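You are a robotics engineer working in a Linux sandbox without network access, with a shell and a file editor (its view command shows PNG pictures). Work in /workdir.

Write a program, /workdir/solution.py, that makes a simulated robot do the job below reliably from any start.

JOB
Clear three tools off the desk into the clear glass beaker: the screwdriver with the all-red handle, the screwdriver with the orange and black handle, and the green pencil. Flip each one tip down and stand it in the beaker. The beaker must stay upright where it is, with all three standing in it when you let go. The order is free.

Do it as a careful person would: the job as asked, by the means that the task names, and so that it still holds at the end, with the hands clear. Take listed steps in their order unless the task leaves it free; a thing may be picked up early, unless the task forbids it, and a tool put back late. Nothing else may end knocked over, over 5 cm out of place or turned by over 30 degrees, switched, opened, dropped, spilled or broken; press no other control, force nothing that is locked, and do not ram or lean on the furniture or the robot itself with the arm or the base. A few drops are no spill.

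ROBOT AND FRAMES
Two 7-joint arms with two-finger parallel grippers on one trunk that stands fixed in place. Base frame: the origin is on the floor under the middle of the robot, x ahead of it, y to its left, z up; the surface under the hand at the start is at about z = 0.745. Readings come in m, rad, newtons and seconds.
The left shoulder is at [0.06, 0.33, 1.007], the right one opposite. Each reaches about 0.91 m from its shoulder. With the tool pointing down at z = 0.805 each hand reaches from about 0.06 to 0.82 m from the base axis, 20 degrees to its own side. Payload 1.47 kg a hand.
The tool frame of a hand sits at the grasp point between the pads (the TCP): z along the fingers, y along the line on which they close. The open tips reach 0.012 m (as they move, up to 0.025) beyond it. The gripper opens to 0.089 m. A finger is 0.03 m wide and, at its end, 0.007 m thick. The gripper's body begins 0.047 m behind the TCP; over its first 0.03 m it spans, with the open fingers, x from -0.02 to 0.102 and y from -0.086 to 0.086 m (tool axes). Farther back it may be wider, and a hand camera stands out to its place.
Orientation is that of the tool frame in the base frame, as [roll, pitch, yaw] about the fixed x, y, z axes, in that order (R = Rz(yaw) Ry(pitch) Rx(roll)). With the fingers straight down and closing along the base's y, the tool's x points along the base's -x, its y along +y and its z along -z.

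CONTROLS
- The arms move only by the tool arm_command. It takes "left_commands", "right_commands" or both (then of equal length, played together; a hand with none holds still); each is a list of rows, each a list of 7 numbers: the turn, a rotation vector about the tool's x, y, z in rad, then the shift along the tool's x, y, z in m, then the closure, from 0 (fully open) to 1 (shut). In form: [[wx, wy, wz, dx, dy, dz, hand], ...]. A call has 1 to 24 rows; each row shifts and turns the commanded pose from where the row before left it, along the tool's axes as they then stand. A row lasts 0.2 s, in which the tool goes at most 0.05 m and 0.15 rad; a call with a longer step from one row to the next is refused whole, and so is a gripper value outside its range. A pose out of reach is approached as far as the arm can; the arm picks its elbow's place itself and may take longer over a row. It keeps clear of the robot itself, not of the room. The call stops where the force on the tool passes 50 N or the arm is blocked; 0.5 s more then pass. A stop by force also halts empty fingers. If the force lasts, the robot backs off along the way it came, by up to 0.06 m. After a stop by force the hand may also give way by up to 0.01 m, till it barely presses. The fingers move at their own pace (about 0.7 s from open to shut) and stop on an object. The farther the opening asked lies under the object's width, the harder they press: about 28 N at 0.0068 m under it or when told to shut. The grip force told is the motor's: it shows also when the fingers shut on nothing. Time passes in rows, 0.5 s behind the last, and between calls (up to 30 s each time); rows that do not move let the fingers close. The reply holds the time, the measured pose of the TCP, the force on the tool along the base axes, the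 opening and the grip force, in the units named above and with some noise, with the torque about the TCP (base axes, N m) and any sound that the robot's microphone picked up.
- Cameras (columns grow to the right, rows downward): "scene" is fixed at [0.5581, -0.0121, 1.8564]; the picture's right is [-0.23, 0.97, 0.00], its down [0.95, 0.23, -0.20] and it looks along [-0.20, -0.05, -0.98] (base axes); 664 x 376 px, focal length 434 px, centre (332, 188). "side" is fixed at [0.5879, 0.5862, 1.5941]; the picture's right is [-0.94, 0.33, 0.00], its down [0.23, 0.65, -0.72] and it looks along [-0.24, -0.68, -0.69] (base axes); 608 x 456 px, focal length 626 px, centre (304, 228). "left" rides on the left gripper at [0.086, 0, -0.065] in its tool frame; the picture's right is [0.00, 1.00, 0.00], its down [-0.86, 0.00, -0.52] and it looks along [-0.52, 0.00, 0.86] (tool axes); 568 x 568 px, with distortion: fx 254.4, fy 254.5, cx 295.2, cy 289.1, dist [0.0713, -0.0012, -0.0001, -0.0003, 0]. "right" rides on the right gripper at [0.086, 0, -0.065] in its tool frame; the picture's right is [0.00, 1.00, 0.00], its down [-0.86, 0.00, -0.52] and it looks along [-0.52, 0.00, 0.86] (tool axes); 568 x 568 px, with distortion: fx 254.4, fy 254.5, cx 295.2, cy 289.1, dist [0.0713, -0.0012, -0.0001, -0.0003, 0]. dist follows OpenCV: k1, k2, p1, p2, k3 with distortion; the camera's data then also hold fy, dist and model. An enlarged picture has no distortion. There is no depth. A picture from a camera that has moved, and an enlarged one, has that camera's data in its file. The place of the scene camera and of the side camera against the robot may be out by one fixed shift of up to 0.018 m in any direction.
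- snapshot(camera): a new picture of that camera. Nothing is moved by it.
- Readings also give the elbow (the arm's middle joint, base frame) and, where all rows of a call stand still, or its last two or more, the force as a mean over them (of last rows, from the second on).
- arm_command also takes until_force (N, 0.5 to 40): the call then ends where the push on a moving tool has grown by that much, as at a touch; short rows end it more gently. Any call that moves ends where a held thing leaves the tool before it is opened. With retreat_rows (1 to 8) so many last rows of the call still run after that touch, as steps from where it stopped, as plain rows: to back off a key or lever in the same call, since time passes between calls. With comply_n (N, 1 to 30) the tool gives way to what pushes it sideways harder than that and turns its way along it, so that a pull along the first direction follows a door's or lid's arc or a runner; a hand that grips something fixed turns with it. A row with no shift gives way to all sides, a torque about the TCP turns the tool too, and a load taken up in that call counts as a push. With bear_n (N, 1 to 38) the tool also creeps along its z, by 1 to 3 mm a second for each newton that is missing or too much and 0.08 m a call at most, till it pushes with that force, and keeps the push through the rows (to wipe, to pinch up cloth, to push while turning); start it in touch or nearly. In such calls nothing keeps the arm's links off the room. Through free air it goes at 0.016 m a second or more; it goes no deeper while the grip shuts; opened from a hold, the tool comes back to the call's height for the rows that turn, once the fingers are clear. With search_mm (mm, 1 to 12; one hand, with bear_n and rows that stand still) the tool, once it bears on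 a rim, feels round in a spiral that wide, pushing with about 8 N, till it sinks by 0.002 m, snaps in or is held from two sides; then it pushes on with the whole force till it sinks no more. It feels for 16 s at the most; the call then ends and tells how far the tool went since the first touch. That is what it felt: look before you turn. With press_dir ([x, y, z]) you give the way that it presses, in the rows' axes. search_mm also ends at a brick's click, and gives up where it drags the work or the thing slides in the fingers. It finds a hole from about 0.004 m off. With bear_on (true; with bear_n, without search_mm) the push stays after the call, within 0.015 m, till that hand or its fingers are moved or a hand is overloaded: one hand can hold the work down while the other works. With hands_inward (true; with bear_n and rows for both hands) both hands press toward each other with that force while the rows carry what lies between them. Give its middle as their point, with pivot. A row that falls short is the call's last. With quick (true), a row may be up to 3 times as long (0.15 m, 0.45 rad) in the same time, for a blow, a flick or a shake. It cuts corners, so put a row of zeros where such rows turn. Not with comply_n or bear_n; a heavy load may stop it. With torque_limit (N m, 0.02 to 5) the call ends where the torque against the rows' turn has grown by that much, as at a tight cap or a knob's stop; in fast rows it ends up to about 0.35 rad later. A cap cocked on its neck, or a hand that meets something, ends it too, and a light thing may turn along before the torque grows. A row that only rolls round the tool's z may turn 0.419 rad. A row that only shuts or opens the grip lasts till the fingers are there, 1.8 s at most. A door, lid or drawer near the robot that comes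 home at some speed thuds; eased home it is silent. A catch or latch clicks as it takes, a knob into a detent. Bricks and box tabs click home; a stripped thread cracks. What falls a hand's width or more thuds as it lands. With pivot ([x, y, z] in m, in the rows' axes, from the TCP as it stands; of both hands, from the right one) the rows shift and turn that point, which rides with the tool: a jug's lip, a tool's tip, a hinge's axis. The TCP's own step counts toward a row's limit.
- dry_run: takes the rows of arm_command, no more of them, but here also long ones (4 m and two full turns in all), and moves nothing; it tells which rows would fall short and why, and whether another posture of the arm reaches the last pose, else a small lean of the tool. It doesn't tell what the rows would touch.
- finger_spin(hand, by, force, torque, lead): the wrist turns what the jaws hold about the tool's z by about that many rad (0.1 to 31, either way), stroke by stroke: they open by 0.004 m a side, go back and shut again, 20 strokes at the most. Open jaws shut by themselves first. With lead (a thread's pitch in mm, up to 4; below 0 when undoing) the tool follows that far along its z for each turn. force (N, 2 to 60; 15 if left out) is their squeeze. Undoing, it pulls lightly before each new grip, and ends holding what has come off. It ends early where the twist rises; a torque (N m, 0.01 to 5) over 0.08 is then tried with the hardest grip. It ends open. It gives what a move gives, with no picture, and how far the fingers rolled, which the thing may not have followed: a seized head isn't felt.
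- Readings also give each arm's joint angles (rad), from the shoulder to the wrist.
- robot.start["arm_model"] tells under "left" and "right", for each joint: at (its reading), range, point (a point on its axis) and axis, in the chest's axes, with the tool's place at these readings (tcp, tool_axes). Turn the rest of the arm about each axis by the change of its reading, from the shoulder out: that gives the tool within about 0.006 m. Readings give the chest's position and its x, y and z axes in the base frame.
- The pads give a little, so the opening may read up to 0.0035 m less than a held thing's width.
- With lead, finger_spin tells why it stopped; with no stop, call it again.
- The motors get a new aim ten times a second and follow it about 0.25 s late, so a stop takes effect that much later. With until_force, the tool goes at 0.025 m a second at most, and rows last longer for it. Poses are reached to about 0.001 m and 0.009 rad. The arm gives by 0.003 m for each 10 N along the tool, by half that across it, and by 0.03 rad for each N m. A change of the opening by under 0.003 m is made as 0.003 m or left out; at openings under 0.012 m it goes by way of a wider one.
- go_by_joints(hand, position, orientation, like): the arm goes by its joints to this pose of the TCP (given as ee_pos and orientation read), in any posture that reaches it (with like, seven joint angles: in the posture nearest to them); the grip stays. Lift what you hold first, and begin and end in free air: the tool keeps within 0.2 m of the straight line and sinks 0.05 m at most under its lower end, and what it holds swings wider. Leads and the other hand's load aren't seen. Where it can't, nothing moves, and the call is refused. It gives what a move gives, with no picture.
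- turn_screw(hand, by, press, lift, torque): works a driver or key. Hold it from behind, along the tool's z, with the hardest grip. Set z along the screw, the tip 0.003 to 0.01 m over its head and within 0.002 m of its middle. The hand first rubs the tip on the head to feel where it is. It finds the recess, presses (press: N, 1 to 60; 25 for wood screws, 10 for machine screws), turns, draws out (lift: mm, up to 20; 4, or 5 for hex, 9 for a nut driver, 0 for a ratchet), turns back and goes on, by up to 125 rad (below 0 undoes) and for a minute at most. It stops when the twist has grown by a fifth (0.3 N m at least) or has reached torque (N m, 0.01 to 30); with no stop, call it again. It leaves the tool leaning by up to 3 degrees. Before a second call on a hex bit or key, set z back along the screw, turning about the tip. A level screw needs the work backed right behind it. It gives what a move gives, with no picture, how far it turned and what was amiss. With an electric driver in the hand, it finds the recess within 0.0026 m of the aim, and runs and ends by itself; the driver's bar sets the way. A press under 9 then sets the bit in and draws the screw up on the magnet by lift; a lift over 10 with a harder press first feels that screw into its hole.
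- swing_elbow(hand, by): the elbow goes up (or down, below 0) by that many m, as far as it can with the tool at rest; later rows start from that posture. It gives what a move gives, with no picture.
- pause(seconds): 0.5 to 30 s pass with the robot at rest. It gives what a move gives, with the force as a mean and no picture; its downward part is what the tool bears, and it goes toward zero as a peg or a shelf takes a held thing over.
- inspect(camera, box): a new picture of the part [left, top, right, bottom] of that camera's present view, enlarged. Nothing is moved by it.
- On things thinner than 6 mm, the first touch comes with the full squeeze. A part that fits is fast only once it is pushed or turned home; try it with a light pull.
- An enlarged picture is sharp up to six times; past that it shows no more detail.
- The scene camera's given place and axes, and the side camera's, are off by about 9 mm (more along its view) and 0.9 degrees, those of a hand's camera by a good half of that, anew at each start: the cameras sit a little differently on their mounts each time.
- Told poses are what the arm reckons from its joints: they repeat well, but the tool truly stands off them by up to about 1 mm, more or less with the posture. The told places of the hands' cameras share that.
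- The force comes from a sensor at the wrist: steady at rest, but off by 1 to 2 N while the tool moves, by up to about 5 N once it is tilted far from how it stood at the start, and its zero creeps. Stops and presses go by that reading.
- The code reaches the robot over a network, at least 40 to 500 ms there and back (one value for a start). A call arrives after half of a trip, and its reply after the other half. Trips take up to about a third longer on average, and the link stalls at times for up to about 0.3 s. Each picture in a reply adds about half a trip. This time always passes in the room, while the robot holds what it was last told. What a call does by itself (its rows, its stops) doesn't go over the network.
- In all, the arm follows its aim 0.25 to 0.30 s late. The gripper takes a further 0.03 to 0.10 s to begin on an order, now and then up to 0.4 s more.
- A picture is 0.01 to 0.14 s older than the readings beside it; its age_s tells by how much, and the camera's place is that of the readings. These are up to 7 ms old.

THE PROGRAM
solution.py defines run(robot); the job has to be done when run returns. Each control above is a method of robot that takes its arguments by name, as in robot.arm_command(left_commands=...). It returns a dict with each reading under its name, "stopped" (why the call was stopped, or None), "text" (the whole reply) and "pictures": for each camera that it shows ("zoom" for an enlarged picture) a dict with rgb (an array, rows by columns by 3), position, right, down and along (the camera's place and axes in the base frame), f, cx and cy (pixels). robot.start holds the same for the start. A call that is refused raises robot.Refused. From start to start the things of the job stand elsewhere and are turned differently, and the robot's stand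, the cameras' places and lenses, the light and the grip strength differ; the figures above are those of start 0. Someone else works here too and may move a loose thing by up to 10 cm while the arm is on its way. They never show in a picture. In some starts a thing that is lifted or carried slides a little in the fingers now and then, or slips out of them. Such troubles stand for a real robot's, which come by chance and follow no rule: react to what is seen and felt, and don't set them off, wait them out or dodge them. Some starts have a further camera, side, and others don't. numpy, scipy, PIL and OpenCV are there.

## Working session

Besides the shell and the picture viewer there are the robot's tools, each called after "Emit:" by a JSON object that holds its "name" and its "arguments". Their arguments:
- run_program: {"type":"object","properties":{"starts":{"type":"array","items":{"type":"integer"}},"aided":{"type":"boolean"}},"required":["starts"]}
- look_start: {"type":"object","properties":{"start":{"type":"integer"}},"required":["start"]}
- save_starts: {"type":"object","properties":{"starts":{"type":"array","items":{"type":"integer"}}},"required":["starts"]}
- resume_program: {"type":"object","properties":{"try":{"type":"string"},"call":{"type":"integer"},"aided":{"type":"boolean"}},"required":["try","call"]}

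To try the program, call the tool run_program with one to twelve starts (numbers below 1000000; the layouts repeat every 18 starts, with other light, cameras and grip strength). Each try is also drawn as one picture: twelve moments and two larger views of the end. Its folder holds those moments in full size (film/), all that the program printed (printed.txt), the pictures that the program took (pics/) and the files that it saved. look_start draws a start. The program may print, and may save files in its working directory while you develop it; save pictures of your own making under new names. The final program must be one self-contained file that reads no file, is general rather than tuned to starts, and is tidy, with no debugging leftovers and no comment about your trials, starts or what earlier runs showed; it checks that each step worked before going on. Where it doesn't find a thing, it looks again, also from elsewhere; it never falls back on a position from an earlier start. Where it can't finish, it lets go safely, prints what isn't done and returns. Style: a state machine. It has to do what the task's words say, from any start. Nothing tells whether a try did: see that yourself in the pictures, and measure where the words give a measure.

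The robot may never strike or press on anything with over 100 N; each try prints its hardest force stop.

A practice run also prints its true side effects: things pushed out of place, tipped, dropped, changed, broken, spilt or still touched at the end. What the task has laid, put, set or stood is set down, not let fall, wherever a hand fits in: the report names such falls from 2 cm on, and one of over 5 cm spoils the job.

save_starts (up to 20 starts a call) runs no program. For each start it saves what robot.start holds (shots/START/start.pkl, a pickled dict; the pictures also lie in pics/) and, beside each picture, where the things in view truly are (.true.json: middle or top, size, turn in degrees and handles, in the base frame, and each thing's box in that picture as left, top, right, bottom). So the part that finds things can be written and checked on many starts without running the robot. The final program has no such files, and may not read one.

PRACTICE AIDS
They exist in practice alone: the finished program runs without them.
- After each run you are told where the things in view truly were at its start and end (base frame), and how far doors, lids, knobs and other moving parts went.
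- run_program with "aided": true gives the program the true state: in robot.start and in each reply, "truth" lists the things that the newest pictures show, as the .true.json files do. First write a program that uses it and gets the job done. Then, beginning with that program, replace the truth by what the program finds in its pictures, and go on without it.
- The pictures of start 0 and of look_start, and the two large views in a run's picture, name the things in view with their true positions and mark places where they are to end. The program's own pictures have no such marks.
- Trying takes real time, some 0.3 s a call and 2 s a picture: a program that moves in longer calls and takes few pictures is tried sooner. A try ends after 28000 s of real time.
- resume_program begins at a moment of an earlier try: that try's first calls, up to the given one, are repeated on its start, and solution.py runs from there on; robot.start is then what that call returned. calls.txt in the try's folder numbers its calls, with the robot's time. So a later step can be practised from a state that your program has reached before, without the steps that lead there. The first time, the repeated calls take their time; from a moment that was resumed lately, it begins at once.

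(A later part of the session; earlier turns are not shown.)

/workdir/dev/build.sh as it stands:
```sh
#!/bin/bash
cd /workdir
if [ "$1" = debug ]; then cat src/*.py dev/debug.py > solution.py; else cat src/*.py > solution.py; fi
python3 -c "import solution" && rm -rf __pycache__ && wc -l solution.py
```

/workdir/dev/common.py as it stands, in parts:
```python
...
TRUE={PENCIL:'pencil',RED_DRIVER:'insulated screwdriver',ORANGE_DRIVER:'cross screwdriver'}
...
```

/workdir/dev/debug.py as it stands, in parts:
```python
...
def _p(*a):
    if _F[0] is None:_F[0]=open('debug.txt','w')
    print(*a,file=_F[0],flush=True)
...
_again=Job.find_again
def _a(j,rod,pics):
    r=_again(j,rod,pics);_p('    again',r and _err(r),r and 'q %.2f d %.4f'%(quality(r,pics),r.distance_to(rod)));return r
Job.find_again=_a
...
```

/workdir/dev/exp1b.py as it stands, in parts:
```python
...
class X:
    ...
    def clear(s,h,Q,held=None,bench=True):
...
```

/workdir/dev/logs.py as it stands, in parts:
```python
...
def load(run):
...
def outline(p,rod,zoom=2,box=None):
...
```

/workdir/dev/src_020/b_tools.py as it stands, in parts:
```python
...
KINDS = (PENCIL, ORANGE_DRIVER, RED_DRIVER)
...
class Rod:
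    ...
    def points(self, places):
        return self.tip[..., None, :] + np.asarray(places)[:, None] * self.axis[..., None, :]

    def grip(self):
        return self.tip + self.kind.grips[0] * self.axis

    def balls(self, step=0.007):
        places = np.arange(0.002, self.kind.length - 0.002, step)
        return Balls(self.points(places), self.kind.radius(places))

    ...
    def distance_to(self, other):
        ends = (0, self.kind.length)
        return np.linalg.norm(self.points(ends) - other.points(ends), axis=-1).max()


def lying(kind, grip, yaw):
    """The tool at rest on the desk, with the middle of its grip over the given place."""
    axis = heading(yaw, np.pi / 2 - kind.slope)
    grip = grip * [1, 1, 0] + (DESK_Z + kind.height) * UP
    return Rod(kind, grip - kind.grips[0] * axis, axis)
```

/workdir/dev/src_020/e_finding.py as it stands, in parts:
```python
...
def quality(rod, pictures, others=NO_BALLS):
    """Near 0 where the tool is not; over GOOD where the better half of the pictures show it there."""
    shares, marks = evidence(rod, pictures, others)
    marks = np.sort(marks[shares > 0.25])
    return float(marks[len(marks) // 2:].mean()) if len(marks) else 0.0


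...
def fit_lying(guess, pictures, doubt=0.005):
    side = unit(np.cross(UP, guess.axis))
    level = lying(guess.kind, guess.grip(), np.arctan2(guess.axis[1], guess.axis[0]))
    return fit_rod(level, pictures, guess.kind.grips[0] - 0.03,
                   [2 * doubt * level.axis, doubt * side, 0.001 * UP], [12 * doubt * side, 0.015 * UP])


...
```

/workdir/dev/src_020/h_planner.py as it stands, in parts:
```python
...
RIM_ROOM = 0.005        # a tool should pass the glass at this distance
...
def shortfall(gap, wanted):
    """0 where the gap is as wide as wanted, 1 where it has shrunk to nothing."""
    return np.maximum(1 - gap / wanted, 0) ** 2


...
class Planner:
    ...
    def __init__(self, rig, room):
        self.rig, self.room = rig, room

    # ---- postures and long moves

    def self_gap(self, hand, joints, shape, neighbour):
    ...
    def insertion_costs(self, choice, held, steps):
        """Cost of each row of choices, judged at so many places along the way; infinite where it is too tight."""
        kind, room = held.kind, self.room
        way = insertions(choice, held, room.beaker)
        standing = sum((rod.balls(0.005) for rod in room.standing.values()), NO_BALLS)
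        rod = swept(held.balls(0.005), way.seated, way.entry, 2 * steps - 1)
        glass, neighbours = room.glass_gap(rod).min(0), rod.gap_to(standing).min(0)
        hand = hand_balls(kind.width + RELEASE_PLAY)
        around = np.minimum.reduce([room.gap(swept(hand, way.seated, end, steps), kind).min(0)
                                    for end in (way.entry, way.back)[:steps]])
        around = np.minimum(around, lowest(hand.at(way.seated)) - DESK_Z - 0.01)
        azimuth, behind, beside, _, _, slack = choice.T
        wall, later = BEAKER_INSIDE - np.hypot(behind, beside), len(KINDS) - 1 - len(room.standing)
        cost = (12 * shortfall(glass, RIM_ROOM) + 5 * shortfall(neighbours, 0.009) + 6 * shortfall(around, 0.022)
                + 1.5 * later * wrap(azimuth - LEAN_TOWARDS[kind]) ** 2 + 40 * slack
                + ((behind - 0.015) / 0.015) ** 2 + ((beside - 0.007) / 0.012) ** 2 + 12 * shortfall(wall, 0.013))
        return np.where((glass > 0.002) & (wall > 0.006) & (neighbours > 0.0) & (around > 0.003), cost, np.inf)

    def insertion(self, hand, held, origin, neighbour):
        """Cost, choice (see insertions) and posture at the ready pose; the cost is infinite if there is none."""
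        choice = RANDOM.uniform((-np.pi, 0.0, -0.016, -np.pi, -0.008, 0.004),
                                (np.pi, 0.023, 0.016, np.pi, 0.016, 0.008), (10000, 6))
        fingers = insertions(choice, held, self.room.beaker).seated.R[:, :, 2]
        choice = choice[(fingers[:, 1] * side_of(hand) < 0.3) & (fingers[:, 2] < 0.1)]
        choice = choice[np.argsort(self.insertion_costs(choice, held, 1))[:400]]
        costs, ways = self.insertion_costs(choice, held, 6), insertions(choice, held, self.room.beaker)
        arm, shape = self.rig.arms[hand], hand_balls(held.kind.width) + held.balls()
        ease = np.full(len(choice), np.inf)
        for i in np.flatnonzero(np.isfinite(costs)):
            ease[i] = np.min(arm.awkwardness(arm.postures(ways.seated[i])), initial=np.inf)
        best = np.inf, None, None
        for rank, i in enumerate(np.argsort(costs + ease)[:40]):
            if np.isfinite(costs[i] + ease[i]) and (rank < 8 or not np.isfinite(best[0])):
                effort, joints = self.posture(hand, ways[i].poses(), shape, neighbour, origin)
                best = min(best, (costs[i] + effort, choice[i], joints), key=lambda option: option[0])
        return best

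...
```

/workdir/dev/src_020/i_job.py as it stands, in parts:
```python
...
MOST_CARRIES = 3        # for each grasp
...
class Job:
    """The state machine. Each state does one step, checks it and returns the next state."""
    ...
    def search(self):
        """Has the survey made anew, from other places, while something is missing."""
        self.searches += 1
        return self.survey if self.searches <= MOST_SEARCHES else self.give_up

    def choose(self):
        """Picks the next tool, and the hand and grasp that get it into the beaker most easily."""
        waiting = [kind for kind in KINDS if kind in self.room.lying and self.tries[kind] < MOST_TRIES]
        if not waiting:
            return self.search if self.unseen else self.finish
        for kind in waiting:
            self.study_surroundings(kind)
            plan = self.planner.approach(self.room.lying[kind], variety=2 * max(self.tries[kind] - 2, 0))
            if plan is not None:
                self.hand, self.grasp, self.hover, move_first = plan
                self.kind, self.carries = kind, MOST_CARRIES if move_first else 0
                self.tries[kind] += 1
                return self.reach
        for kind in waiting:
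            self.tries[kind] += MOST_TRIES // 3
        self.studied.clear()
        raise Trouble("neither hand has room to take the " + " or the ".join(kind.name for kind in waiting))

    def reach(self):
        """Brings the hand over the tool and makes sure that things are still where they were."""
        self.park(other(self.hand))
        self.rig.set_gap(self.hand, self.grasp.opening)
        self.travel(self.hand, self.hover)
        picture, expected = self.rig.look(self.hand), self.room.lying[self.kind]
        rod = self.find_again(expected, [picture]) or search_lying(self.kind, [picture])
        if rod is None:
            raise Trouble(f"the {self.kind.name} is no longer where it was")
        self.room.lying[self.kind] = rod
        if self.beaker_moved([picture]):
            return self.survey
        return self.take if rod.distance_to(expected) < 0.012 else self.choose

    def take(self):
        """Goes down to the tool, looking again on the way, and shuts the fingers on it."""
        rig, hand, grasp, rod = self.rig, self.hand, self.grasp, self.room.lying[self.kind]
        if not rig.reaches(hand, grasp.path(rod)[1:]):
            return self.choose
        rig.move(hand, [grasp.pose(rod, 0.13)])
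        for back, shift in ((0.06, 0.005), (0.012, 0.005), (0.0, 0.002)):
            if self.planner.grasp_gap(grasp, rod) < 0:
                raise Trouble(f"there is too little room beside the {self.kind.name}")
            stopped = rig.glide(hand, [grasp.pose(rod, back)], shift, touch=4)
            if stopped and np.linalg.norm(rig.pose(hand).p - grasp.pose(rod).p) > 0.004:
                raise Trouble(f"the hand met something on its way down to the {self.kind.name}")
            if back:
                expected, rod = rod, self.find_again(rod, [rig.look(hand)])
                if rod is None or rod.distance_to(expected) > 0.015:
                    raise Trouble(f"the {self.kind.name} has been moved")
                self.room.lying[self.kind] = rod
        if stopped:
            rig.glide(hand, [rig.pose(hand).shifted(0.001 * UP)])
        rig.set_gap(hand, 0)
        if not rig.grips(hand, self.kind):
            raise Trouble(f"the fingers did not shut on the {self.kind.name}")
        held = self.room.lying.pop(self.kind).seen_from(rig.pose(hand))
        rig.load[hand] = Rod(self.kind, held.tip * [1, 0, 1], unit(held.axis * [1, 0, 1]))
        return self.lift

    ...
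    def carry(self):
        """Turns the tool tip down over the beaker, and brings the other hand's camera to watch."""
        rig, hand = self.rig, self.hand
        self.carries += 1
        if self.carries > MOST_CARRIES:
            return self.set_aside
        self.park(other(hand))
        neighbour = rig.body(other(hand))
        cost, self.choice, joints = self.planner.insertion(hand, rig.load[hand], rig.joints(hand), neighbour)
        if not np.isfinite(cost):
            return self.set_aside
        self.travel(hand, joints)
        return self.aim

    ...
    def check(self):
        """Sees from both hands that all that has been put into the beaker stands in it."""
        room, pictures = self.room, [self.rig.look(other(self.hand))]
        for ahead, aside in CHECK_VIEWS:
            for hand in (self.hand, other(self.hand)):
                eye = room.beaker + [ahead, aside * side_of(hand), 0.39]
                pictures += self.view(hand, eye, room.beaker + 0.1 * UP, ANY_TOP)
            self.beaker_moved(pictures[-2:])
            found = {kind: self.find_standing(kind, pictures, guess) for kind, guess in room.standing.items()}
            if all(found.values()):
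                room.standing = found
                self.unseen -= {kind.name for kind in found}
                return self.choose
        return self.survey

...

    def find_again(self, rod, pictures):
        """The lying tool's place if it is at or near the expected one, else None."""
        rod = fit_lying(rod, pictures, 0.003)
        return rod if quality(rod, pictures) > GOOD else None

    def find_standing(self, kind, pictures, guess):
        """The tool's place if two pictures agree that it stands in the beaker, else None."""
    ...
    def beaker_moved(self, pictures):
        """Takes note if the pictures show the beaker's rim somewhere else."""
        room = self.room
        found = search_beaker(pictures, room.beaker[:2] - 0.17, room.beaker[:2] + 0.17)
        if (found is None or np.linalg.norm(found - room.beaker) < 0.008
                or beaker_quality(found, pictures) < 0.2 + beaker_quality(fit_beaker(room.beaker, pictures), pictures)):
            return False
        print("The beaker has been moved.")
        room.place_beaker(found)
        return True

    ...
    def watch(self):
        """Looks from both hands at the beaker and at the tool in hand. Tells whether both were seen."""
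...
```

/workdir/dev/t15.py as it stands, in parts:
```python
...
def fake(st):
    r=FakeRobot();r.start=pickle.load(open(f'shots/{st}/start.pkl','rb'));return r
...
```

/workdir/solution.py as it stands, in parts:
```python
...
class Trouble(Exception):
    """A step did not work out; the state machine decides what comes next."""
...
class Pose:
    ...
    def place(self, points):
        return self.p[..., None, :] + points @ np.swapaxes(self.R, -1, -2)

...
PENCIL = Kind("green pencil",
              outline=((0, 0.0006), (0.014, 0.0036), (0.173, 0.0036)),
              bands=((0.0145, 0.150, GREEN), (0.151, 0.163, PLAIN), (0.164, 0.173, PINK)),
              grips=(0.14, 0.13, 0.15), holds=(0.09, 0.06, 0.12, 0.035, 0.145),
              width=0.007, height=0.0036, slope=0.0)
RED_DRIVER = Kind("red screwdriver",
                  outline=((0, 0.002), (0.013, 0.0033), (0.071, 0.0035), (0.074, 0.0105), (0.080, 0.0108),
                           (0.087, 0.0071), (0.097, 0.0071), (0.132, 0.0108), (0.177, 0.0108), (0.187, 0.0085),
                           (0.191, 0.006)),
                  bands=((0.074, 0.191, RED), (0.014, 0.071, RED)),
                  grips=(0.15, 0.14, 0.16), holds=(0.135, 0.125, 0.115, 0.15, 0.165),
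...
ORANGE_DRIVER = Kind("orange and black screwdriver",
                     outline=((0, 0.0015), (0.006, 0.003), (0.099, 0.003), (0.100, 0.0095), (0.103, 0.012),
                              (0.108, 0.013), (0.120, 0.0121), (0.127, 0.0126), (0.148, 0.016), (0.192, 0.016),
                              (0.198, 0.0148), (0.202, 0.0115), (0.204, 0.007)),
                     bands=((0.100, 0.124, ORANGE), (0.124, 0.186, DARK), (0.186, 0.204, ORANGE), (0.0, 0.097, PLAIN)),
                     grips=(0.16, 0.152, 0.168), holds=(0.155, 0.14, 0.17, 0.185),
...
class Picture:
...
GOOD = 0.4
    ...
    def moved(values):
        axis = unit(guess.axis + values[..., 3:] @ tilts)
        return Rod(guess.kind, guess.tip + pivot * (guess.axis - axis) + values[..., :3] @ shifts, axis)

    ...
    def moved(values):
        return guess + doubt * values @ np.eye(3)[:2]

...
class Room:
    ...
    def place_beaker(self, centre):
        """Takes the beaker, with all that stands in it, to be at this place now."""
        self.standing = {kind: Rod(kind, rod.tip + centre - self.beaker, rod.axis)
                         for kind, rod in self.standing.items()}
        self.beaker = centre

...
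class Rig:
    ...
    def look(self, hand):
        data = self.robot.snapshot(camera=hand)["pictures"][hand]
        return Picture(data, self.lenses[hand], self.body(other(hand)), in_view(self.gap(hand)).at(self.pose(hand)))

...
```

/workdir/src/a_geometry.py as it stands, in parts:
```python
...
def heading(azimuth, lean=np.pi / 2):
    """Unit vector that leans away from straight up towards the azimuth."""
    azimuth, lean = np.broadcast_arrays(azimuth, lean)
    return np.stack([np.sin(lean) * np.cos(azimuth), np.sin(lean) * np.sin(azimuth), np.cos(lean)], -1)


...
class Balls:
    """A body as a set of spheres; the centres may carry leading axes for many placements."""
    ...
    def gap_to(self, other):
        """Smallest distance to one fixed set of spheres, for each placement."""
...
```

View /workdir/dev/m.png

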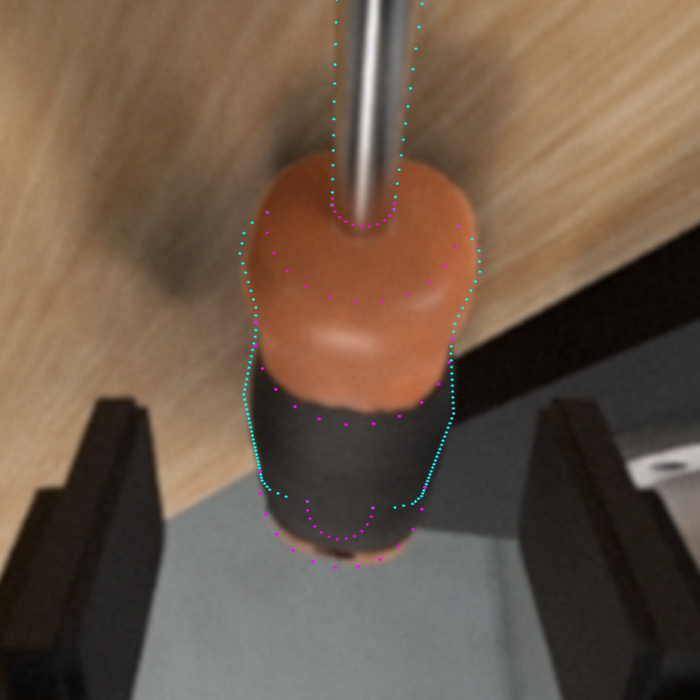

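```bash
cd /workdir && cat > dev/t53.py <<'EOF'
exec(open('dev/logs.py').read())
rng=np.random.default_rng(0);true={k.name:[] for k in KINDS};fake={k.name:[] for k in KINDS}
for run in sys.argv[1:]:
    for p in load(run):
        if p.state!='take':continue
        pose=p.hands[p.hand][0];rod=min(p.lying.values(),key=lambda r:r.balls().gap_to(Balls(pose.p[None],np.zeros(1))))
        r=fit_lying(rod,[p],0.003);q=quality(r,[p]);true[rod.kind.name].append(q)
        if q<0.45:print(run,p.n,rod.kind.name,round(q,2),round(r.distance_to(rod),4),'true off',np.linalg.norm(rod.points([rod.kind.length/2])[0]-p.T[TRUE[rod.kind]]['centre']).round(3));continue
        for _ in range(6):
            g=lying(rod.kind,r.grip()+rng.uniform(0.02,0.1)*heading(rng.uniform(0,7)),np.arctan2(r.axis[1],r.axis[0])+rng.normal(0,0.15))
            f=fit_lying(g,[p],0.003)
            fake[rod.kind.name].append(quality(f,[p]) if f.distance_to(g)<0.015 and f.distance_to(r)>0.012 else 0)
        p.maps.clear()
for k in true:print(k,len(true[k]),np.sort(true[k])[:10].round(2),len(fake[k]),np.sort(fake[k])[-14:].round(2))
EOF
python3 dev/t53.py $(cd runs; ls -d 023_* 020_* 019_* 016_*)
```

```text
016_start83 63 orange and black screwdriver 0.13 0.0061 true off 0.075
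019_start100 25 green pencil 0.0 0.0014 true off 0.093
019_start97 65 orange and black screwdriver 0.0 0.0021 true off 0.059
green pencil 62 [0.   0.46 0.69 0.7  0.71 0.71 0.85 0.86 0.9  0.92] 366 [0.13 0.13 0.14 0.15 0.19 0.22 0.37 0.51 0.62 0.63 0.63 0.73 0.74 0.85]
orange and black screwdriver 59 [0.   0.13 0.45 0.5  0.5  0.54 0.6  0.6  0.61 0.63] 342 [0.27 0.28 0.3  0.3  0.3  0.31 0.33 0.33 0.35 0.36 0.37 0.37 0.4  0.42]
red screwdriver 92 [0.63 0.63 0.66 0.67 0.67 0.67 0.67 0.68 0.68 0.69] 552 [0.23 0.24 0.24 0.24 0.24 0.24 0.25 0.25 0.26 0.27 0.27 0.27 0.3  0.31]
```

```bash
cd /workdir && python3 - <<'EOF'
p='src/i_job.py';s=open(p).read()
s=s.replace('''                expected, rod = rod, self.find_again(rod, [rig.look(hand)])
                if rod is None or rod.distance_to(expected) > 0.015:
                    raise Trouble(f"the {self.kind.name} has been moved")
''','''                least = GOOD if back > 0.03 else 0.7 * GOOD    # from close by, a handle hides its own end
                expected, rod = rod, self.find_again(rod, [rig.look(hand)], least)
                if rod is None or rod.distance_to(expected) > 0.015:
                    raise Trouble(f"the {self.kind.name} is not seen under the hand")
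''')
s=s.replace('''    def find_again(self, rod, pictures):''','''    def find_again(self, rod, pictures, least=GOOD):''').replace('''        return rod if quality(rod, pictures) > GOOD else None

    def find_standing''','''        return rod if quality(rod, pictures) > least else None

    def find_standing''')
s=s.replace('''raise Trouble(f"the {self.kind.name} is no longer where it was")''','''raise Trouble(f"the {self.kind.name} is not seen where it lay")''')
s=s.replace('''print("The beaker has been moved.")''','''print("The beaker is seen in another place.")''')
open(p,'w').write(s)
p='dev/debug.py';s=open(p).read()
s=s.replace("def _a(j,rod,pics):\n    r=_again(j,rod,pics)","def _a(j,rod,pics,*a):\n    r=_again(j,rod,pics,*a)")
open(p,'w').write(s)
EOF
diff <(cat src/*.py) dev/solution_v1.py; dev/build.sh debug; cat >> solution.py <<'EOF'
_carry=Job.carry;_seen=set()
def carry(j):
    if j.kind not in _seen and j.carries<MOST_CARRIES:
        _seen.add(j.kind);d={PENCIL:[0.0,0.09,0],ORANGE_DRIVER:[-0.03,-0.085,0],RED_DRIVER:[0.03,0.03,0]}[j.kind]
        j.room.place_beaker(j.room.beaker+d);_p('   !! injected',d)
    return _carry(j)
Job.carry=carry
_run=run
def run(robot):
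    _seen.clear();_run(robot)
EOF
```

```text
1515c1515
<             raise Trouble(f"the {self.kind.name} is not seen where it lay")
---
>             raise Trouble(f"the {self.kind.name} is no longer where it was")
1534,1535c1534
<                 least = GOOD if back > 0.03 else 0.7 * GOOD    # from close by, a handle hides its own end
<                 expected, rod = rod, self.find_again(rod, [rig.look(hand)], least)
---
>                 expected, rod = rod, self.find_again(rod, [rig.look(hand)])
1537c1536
<                     raise Trouble(f"the {self.kind.name} is not seen under the hand")
---
>                     raise Trouble(f"the {self.kind.name} has been moved")
1796c1795
<     def find_again(self, rod, pictures, least=GOOD):
---
>     def find_again(self, rod, pictures):
1799c1798
<         return rod if quality(rod, pictures) > least else None
---
>         return rod if quality(rod, pictures) > GOOD else None
1814c1813
<         print("The beaker is seen in another place.")
---
>         print("The beaker has been moved.")
1945 solution.py
```

Emit:
{"name": "run_program", "arguments": {"starts": [2012,125], "aided": true}}

```text
start 2012: the program ran to its end; ended at 800 s after 433 calls; force stops 0; side effects: none; picture: runs/026_start2012/film.png
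truly, at the start (base frame, m): insulated screwdriver middle [0.678, -0.185, 0.755], turned 103.0 degrees; glass beaker middle [0.341, -0.009, 0.8], turned 85.0 degrees; cross screwdriver middle [0.245, 0.26, 0.76], turned -61.0 degrees; pencil middle [0.229, -0.234, 0.749], turned -81.0 degrees; speaker plug middle [0.478, 0.13, 0.752], turned -177.0 degrees; dummy load middle [0.558, 0.21, 0.781], turned -90.0 degrees; speaker lead middle [0.524, -0.015, 0.748]; fuse cap middle [0.544, -0.45, 0.896], turned -91.0 degrees; amplifier cord middle [0.611, -0.028, 0.768]; amplifier plug middle [0.655, 0.322, 0.793], turned -90.0 degrees; rectifier valve middle [0.587, -0.347, 0.833], turned -91.0 degrees
truly, at the end (base frame, m): insulated screwdriver middle [0.341, -0.024, 0.842], turned 54.0 degrees; glass beaker middle [0.341, -0.009, 0.8], turned 85.0 degrees; cross screwdriver middle [0.326, -0.007, 0.852], turned -52.0 degrees; pencil middle [0.357, -0.004, 0.831], turned 172.0 degrees; amplifier standby switch middle [0.538, -0.534, 0.892], turned to 18.0 degrees (shut -18.0, open 18.0); amplifier power switch middle [0.539, -0.507, 0.886], turned to -18.0 degrees (shut -18.0, open 18.0); fuse cap middle [0.544, -0.45, 0.896], turned -91.0 degrees; right power valve retainer middle [0.57, -0.474, 0.857], turned to -0.0 degrees (shut 0.0, open 14.0); spare preamp valve middle [0.535, 0.545, 0.798], turned -90.0 degrees; spare rectifier valve middle [0.53, 0.66, 0.815], turned -90.0 degrees; valve shield middle [0.582, -0.567, 0.836], turned -91.0 degrees; power valve middle [0.584, -0.483, 0.831], turned -91.0 degrees; valve shield middle [0.581, -0.613, 0.836], turned -91.0 degrees; power valve middle [0.586, -0.413, 0.831], turned -91.0 degrees; valve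 rack middle [0.515, 0.6, 0.756], turned -90.0 degrees; valve shield middle [0.58, -0.658, 0.836], turned -91.0 degrees
truly, parts that move: amplifier standby switch turns from -18 (shut) to 18 (open) degrees: 18 at the start, 18 to 18 on the way, 18 at the end; amplifier power switch turns from -18 (shut) to 18 (open) degrees: -18 at the start, -18 to -18 on the way, -18 at the end; bench outlet switch turns from -12 (shut) to 12 (open) degrees: -12 at the start, -12 to -12 on the way, -12 at the end; reverb knob turns from -140 (shut) to 140 (open) degrees: -50 at the start, -50 to -50 on the way, -50 at the end; bass knob turns from -140 (shut) to 140 (open) degrees: -50 at the start, -50 to -50 on the way, -50 at the end; rectifier retainer turns from 0 (shut) to 14 (open) degrees: -0 at the start, -0 to -0 on the way, -0 at the end; test button slides from 0 (shut) to 2 (open) mm: -0 at the start, -0 to -0 on the way, -0 at the end; left power valve retainer turns from 0 (shut) to 14 (open) degrees: -0 at the start, -0 to -0 on the way, -0 at the end
take: the green pencil is not seen under the hand
The beaker is seen in another place.
The beaker is seen in another place.
The beaker is seen in another place.
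insert: the left hand did not get through (stopped in row 9 (left hand): the force on the tool changed by as much as was asked; the commanded pose now lies on the row's line, as far along as the tool got)
insert: the left hand did not get through (stopped in row 8 (left hand): the force on the tool changed by as much as was asked; the commanded pose now lies on the row's line, as far along as the tool got)
All three tools stand tip down in the beaker.

start 125: the program ran to its end; ended at 521 s after 282 calls; force stops 0; side effects: none; picture: runs/026_start125/film.png
truly, at the start (base frame, m): insulated screwdriver middle [0.728, -0.185, 0.755], turned 103.0 degrees; glass beaker middle [0.411, -0.045, 0.8], turned 26.0 degrees; cross screwdriver middle [0.329, 0.3, 0.76], turned -123.0 degrees; pencil middle [0.308, -0.145, 0.749], turned 179.0 degrees; rectifier retainer middle [0.623, -0.338, 0.857], turned to -0.0 degrees (shut 0.0, open 14.0); fuse cap middle [0.594, -0.45, 0.896], turned -91.0 degrees; speaker plug middle [0.528, 0.13, 0.752], turned -177.0 degrees; rectifier valve middle [0.637, -0.347, 0.833], turned -91.0 degrees
truly, at the end (base frame, m): insulated screwdriver middle [0.416, -0.061, 0.842], turned 148.0 degrees; glass beaker middle [0.411, -0.045, 0.8], turned 26.0 degrees; cross screwdriver middle [0.403, -0.028, 0.846], turned -76.0 degrees; pencil middle [0.426, -0.049, 0.83], turned 144.0 degrees; amplifier standby switch middle [0.588, -0.534, 0.892], turned to 18.0 degrees (shut -18.0, open 18.0); amplifier power switch middle [0.589, -0.507, 0.886], turned to -18.0 degrees (shut -18.0, open 18.0); fuse cap middle [0.594, -0.45, 0.896], turned -91.0 degrees; spare preamp valve middle [0.585, 0.545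, 0.798], turned -90.0 degrees; spare rectifier valve middle [0.58, 0.66, 0.815], turned -90.0 degrees
truly, parts that move: rectifier retainer turns from 0 (shut) to 14 (open) degrees: -0 at the start, -0 to -0 on the way, -0 at the end; amplifier standby switch turns from -18 (shut) to 18 (open) degrees: 18 at the start, 18 to 18 on the way, 18 at the end; amplifier power switch turns from -18 (shut) to 18 (open) degrees: -18 at the start, -18 to -18 on the way, -18 at the end; right power valve retainer turns from 0 (shut) to 14 (open) degrees: -0 at the start, -0 to -0 on the way, -0 at the end; bench outlet switch turns from -12 (shut) to 12 (open) degrees: -12 at the start, -12 to -12 on the way, -12 at the end; left power valve retainer turns from 0 (shut) to 14 (open) degrees: -0 at the start, -0 to -0 on the way, -0 at the end; reverb knob turns from -140 (shut) to 140 (open) degrees: -50 at the start, -50 to -50 on the way, -50 at the end; test button slides from 0 (shut) to 2 (open) mm: -0 at the start, -0 to -0 on the way, -0 at the end
The beaker is seen in another place.
The beaker is seen in another place.
The beaker is seen in another place.
All three tools stand tip down in the beaker.
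```

```bash
cd /workdir && grep -n "" runs/026_start2012/debug.txt | sed -n '1,12p' | cut -c1-190; grep -n "" runs/026_start2012/debug.txt | grep -B14 -A12 "TROUBLE insert" | cut -c1-235
```

```text
1:[survey] calls 1-30 t=44 cpu=18.1 mem=433
2:    [ 0.341  -0.0105  0.755 ] beaker err [ 0.  -1.5] ['gre err [ 1.4 -3.1 -0.2] lean 90 az 99 (true tilt 0 foot 0.745)', 'ora err [-2.6  1.4 -3.8] lean 85 az 119 (true tilt 0 foot 0.745)',
3:[choose] calls 31-30 t=44 cpu=2.1 mem=433
4:    gre right [20.  0.] 0.14 0.031 1 gap 0.0451 carries 0
5:    again gre err [ 2.  -2.7 -0.6] lean 90 az 99 (true tilt 0 foot 0.745) q 0.82 d 0.0011
6:[reach] calls 31-34 t=73 cpu=0.3 mem=433
7:    again gre err [ 1.6 -1.8 -0.7] lean 90 az 99 (true tilt 0 foot 0.745) q 0.83 d 0.0012
8:    again None None
9:   TROUBLE take Trouble('the green pencil is not seen under the hand')
10:[take] calls 35-40 t=82 cpu=0.4 mem=433
11:[recover] calls 41-42 t=88 cpu=0.1 mem=433
12:[survey] calls 43-68 t=131 cpu=12.1 mem=433
106:    gap 0.0231 held [0.1302 0.     0.0985] [-0.8658 -0.     -0.5004]
107:[lift] calls 277-279 t=505 cpu=0.2 mem=502
108:    held [0.1302 0.001  0.0984] [-0.8657 -0.005  -0.5006] red err [-0.3  1.1  0.2] lean 90 az 107 (true tilt 90 foot 0.98)
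109:   !! injected [0.03, 0.03, 0]
110:[carry] calls 280-281 t=512 cpu=0.5 mem=502
111:    watch True [ 0.132  -0.0011  0.0973] [-0.8694  0.0002 -0.4941] red err [-0.6  1.   1.1] lean 14 az -112 (true tilt 13 foot 0.982) beaker err [ 2.  -3.3] marks [0.9  0.65] [0.57, 0.0]
112:[aim] calls 282-285 t=520 cpu=1.4 mem=502
113:[carry] calls 286-290 t=532 cpu=0.5 mem=502
114:    watch True [ 0.1326 -0.0015  0.0962] [-0.8716  0.0031 -0.4902] red err [0.1 1.  1.7] lean 12 az -99 (true tilt 11 foot 0.983) beaker err [ 1.2 -3.2] marks [0.91 0.61] [0.59, 0.0]
115:[aim] calls 291-297 t=545 cpu=1.9 mem=502
116:    watch True [ 0.1317 -0.0011  0.0973] [-0.8669  0.0001 -0.4986] red err [0.1 0.9 1.3] lean 10 az -100 (true tilt 10 foot 0.887) beaker err [ 1.  -3.4] marks [0.82 0.62] [0.58, 0.0]
117:    watch True [ 0.1316 -0.0009  0.0975] [-0.8666 -0.0014 -0.499 ] red err [0.1 1.1 1.3] lean 11 az -105 (true tilt 11 foot 0.866) beaker err [ 1.2 -3.2] marks [0.78 0.63] [0.61, 0.0]
118:    watch True [ 0.1312 -0.001   0.0968] [-0.8684  0.0039 -0.4959] red err [0.5 0.8 1.6] lean 11 az -107 (true tilt 11 foot 0.815) beaker err [ 1.1 -3.4] marks [0.73 0.6 ] [0.64, 0.04]
119:   call 306 stopped: stopped in row 9 (left hand): the force on the tool changed by as much as was asked; the c [0.1, -0.4, 0.4] 0.0229
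120:   TROUBLE insert Trouble("the left hand did not get through (stopped in row 9 (left hand): the force on the tool changed by as much as was asked; the commanded pose now lies on the row's line, as far along as the tool got)")
121:[insert] calls 298-306 t=556 cpu=2.3 mem=502
122:[recover] calls 307-308 t=562 cpu=0.2 mem=502
123:[survey] calls 309-324 t=591 cpu=5.7 mem=502
124:    [ 0.342  -0.0109  0.755 ] beaker err [ 1.  -1.9] [] standing ['gre err [-0.5 -2.3 -0.7] lean 28 az -8 (true tilt 108 foot 0.752)', 'ora err [-3.6 -0.4  0.6] lean 18 az 127 (true tilt 70 foot 0.749)']
125:[carry] calls 325-331 t=610 cpu=0.6 mem=502
126:    watch True [ 0.1329 -0.0022  0.0978] [-0.8682  0.0149 -0.4959] red err [0.4 0.8 0.6] lean 12 az -120 (true tilt 11 foot 0.982) beaker err [ 1.3 -2.6] marks [0.9  0.61] [0.49, 0.0]
127:[aim] calls 332-337 t=623 cpu=1.8 mem=502
128:    watch True [ 0.1322 -0.0018  0.0967] [-0.8698  0.013  -0.4933] red err [ 1.1 -0.1  0.8] lean 11 az -117 (true tilt 10 foot 0.887) beaker err [ 0.8 -3.4] marks [0.89 0.63] [0.46, 0.0]
129:    watch True [ 0.13   -0.0015  0.0961] [-0.8656  0.0011 -0.5008] red err [1.2 0.3 3.3] lean 12 az -112 (true tilt 12 foot 0.866) beaker err [ 1.1 -2.9] marks [0.83 0.58] [0.51, 0.0]
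130:    watch True [ 0.1285 -0.0016  0.0956] [-0.8671 -0.0009 -0.4981] red err [0.1 0.2 5. ] lean 13 az -115 (true tilt 13 foot 0.812) beaker err [ 1.3 -3. ] marks [0.72 0.63] [0.52, 0.06]
131:   call 346 stopped: stopped in row 8 (left hand): the force on the tool changed by as much as was asked; the c [0.5, -0.6, 0.7] 0.0229
132:   TROUBLE insert Trouble("the left hand did not get through (stopped in row 8 (left hand): the force on the tool changed by as much as was asked; the commanded pose now lies on the row's line, as far along as the tool got)")
133:[insert] calls 338-346 t=634 cpu=2.5 mem=502
134:[recover] calls 347-348 t=640 cpu=0.1 mem=502
135:[survey] calls 349-362 t=668 cpu=5.8 mem=502
136:    [ 0.3421 -0.0109  0.755 ] beaker err [ 1.1 -1.9] [] standing ['gre err [-0.4 -2.1 -1.1] lean 28 az -8 (true tilt 108 foot 0.752)', 'ora err [-3.5  0.   0.6] lean 18 az 127 (true tilt 70 foot 0.749)']
137:[carry] calls 363-362 t=668 cpu=0.0 mem=502
138:   call 370 stopped: stopped in row 8 (left hand): the force on the tool changed by as much as was asked; the c [0.6, -0.2, 0.6] 0.0229
139:    again red err [ 0.5  0.1 -0.5] lean 90 az 70 (true tilt 90 foot 0.74) q 0.91 d 0.0044
140:[set_aside] calls 363-375 t=698 cpu=0.7 mem=502
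141:[choose] calls 376-375 t=698 cpu=0.8 mem=502
142:    red left [30.  0.] 0.15 0.047 1 gap 0.0453 carries 0
143:    again red err [ 0.2  0.3 -0.6] lean 90 az 70 (true tilt 90 foot 0.74) q 0.93 d 0.0005
144:[reach] calls 376-378 t=701 cpu=0.2 mem=502
```

```bash
cd /workdir && cat > dev/t54.py <<'EOF'
import re,glob,numpy as np
for runs in (('016','019','020'),('023','026')):
    R={w:[] for w in (1,0.7,0.5,0.4,0.3,0)}
    for f in [f for r in runs for f in glob.glob(f'runs/{r}_start*/debug.txt') if '016_start87' not in f]:
        sv=None;prev=''
        for l in open(f):
            m=re.search(r'beaker err \[([^\]]*)\]',l)
            if m:
                b=np.array(m.group(1).split(),float)
                if prev.startswith('[survey'):sv=b
                t=re.search(r'(?:red|ora|gre) err \[([^\]]*)\].*foot ([\d.]+)',l)
                if 'watch True' in l and t and float(t.group(2))<0.9:
                    e=np.array(t.group(1).split(),float)[:2]
                    for w in R:R[w].append(np.linalg.norm(sv+w*(b-sv)-e))
            prev=l
    for w,v in R.items():print(runs,w,len(v),'rms %.2f'%np.sqrt(np.mean(np.square(v))),np.percentile(v,[50,90,97,100]).round(1))
EOF
python3 dev/t54.py
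```

```text
('016', '019', '020') 1 153 rms 3.27 [2.2 5.5 6.8 7.7]
('016', '019', '020') 0.7 153 rms 3.23 [2.  5.5 6.7 7.9]
('016', '019', '020') 0.5 153 rms 3.24 [2.1 5.5 6.7 8. ]
('016', '019', '020') 0.4 153 rms 3.26 [2.1 5.5 6.7 8. ]
('016', '019', '020') 0.3 153 rms 3.28 [2.2 5.5 6.7 8.1]
('016', '019', '020') 0 153 rms 3.39 [2.3 5.6 6.8 8.3]
('023', '026') 1 78 rms 3.17 [3.1 4.6 5.3 6.1]
('023', '026') 0.7 78 rms 3.07 [2.9 4.5 5.3 6. ]
('023', '026') 0.5 78 rms 3.04 [2.7 4.4 5.3 6. ]
('023', '026') 0.4 78 rms 3.03 [2.7 4.4 5.3 6.1]
('023', '026') 0.3 78 rms 3.03 [2.6 4.5 5.3 6.1]
('023', '026') 0 78 rms 3.05 [2.5 4.7 5.3 6.2]
```

```bash
cd /workdir && cat > dev/t55.py <<'EOF'
exec(open('dev/logs.py').read())
P=load('026_start2012')
for p in P[6:16]:print(p.n,p.state,p.T['pencil']['centre'],p.T['pencil']['yaw'],'pencil' in p.fresh)
p=P[8];r=fit_lying(p.lying[PENCIL],[p],0.003);print(quality(r,[p]))
cv2.imwrite('dev/m.png',np.hstack([outline(q,q.lying[PENCIL],1) for q in P[7:9]]))
EOF
python3 dev/t55.py
```

```text
34 reach [0.229, -0.234, 0.749] -81.0 True
38 take [0.229, -0.234, 0.749] -81.0 True
40 take [0.31, -0.21, 0.749] -81.0 True
49 survey [0.31, -0.21, 0.749] -81.0 True
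52 survey [0.31, -0.21, 0.749] -81.0 True
55 survey [0.31, -0.21, 0.749] -81.0 True
62 survey [0.31, -0.21, 0.749] -81.0 True
65 survey [0.31, -0.21, 0.749] -81.0 True
68 survey [0.31, -0.21, 0.749] -81.0 True
72 reach [0.31, -0.21, 0.749] -81.0 True
0.0
```

View /workdir/dev/m.png

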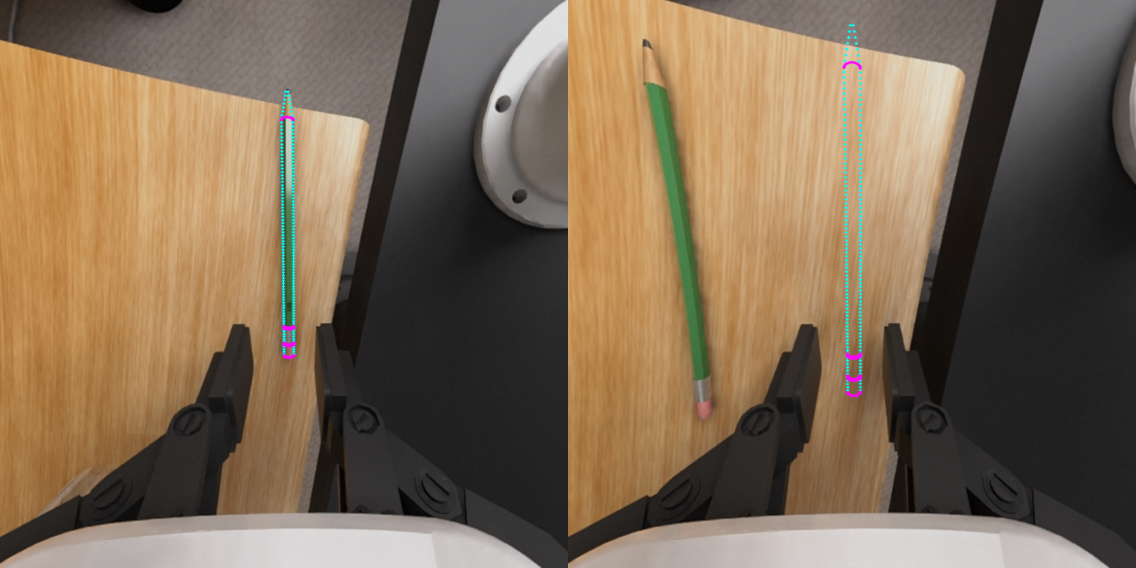

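```bash
cd /workdir && python3 - <<'EOF'
p='src/h_planner.py';s=open(p).read()
s=s.replace('''        self.rig, self.room = rig, room

''','''        self.rig, self.room = rig, room
        self.rim_room = RIM_ROOM

''')
s=s.replace('12 * shortfall(glass, RIM_ROOM) +','12 * shortfall(glass, self.rim_room) +')
s=s.replace('(np.pi, 0.023, 0.016, np.pi, 0.016, 0.008), (10000, 6))','(np.pi, 0.023, 0.016, np.pi, 0.016, self.rim_room + 0.003), (10000, 6))')
open(p,'w').write(s)
p='src/i_job.py';s=open(p).read()
s=s.replace('''        """Turns the tool tip down over the beaker, and brings the other hand's camera to watch."""
        rig, hand = self.rig, self.hand
        self.carries += 1
        if self.carries > MOST_CARRIES:
            return self.set_aside
''','''        """Turns the tool tip down over the beaker; each further attempt keeps wider of the rim."""
        rig, hand = self.rig, self.hand
        if self.carries == MOST_CARRIES:
            return self.set_aside
        self.planner.rim_room = RIM_ROOM + 0.002 * self.carries
        self.carries += 1
''')
s=s.replace('''        self.studied.clear()
        raise Trouble("neither''','''        self.studied.clear()
        raise Trouble("neither''')
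s=s.replace('''                self.unseen -= {kind.name for kind in found}
''','''                self.unseen -= {kind.name for kind in found}
''')
open(p,'w').write(s)
EOF
grep -n "rim_room\|RIM_ROOM\|carries" src/*.py; awk 'length>120' src/*.py
```

```text
src/h_planner.py:5:RIM_ROOM = 0.005        # a tool should pass the glass at this distance
src/h_planner.py:107:        self.rim_room = RIM_ROOM
src/h_planner.py:317:        cost = (12 * shortfall(glass, self.rim_room) + 5 * shortfall(neighbours, 0.009) + 6 * shortfall(around, 0.022)
src/h_planner.py:325:                                (np.pi, 0.023, 0.016, np.pi, 0.016, self.rim_room + 0.003), (10000, 6))
src/i_job.py:35:        self.carries = 0            # how often the tool in hand has been taken to the beaker
src/i_job.py:80:                self.kind, self.carries = kind, MOST_CARRIES if move_first else 0
src/i_job.py:141:        if self.carries == MOST_CARRIES:
src/i_job.py:143:        self.planner.rim_room = RIM_ROOM + 0.002 * self.carries
src/i_job.py:144:        self.carries += 1
```

```bash
cd /workdir && python3 - <<'EOF'
p='src/i_job.py';s=open(p).read()
s=s.replace('''            return self.search if self.unseen else self.finish
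        for kind in waiting:
''','''            return self.search if self.unseen else self.finish
        self.planner.rim_room = RIM_ROOM
        for kind in waiting:
''')
open(p,'w').write(s)
EOF
dev/build.sh debug; cat >> solution.py <<'EOF'
_carry=Job.carry;_seen=set()
def carry(j):
    if j.kind not in _seen and j.carries==0:
        _seen.add(j.kind);j.carries=2;_p('   !! injected third attempt')
    return _carry(j)
Job.carry=carry
_run=run
def run(robot):
    _seen.clear();_run(robot)
EOF
```

```text
1948 solution.py
```

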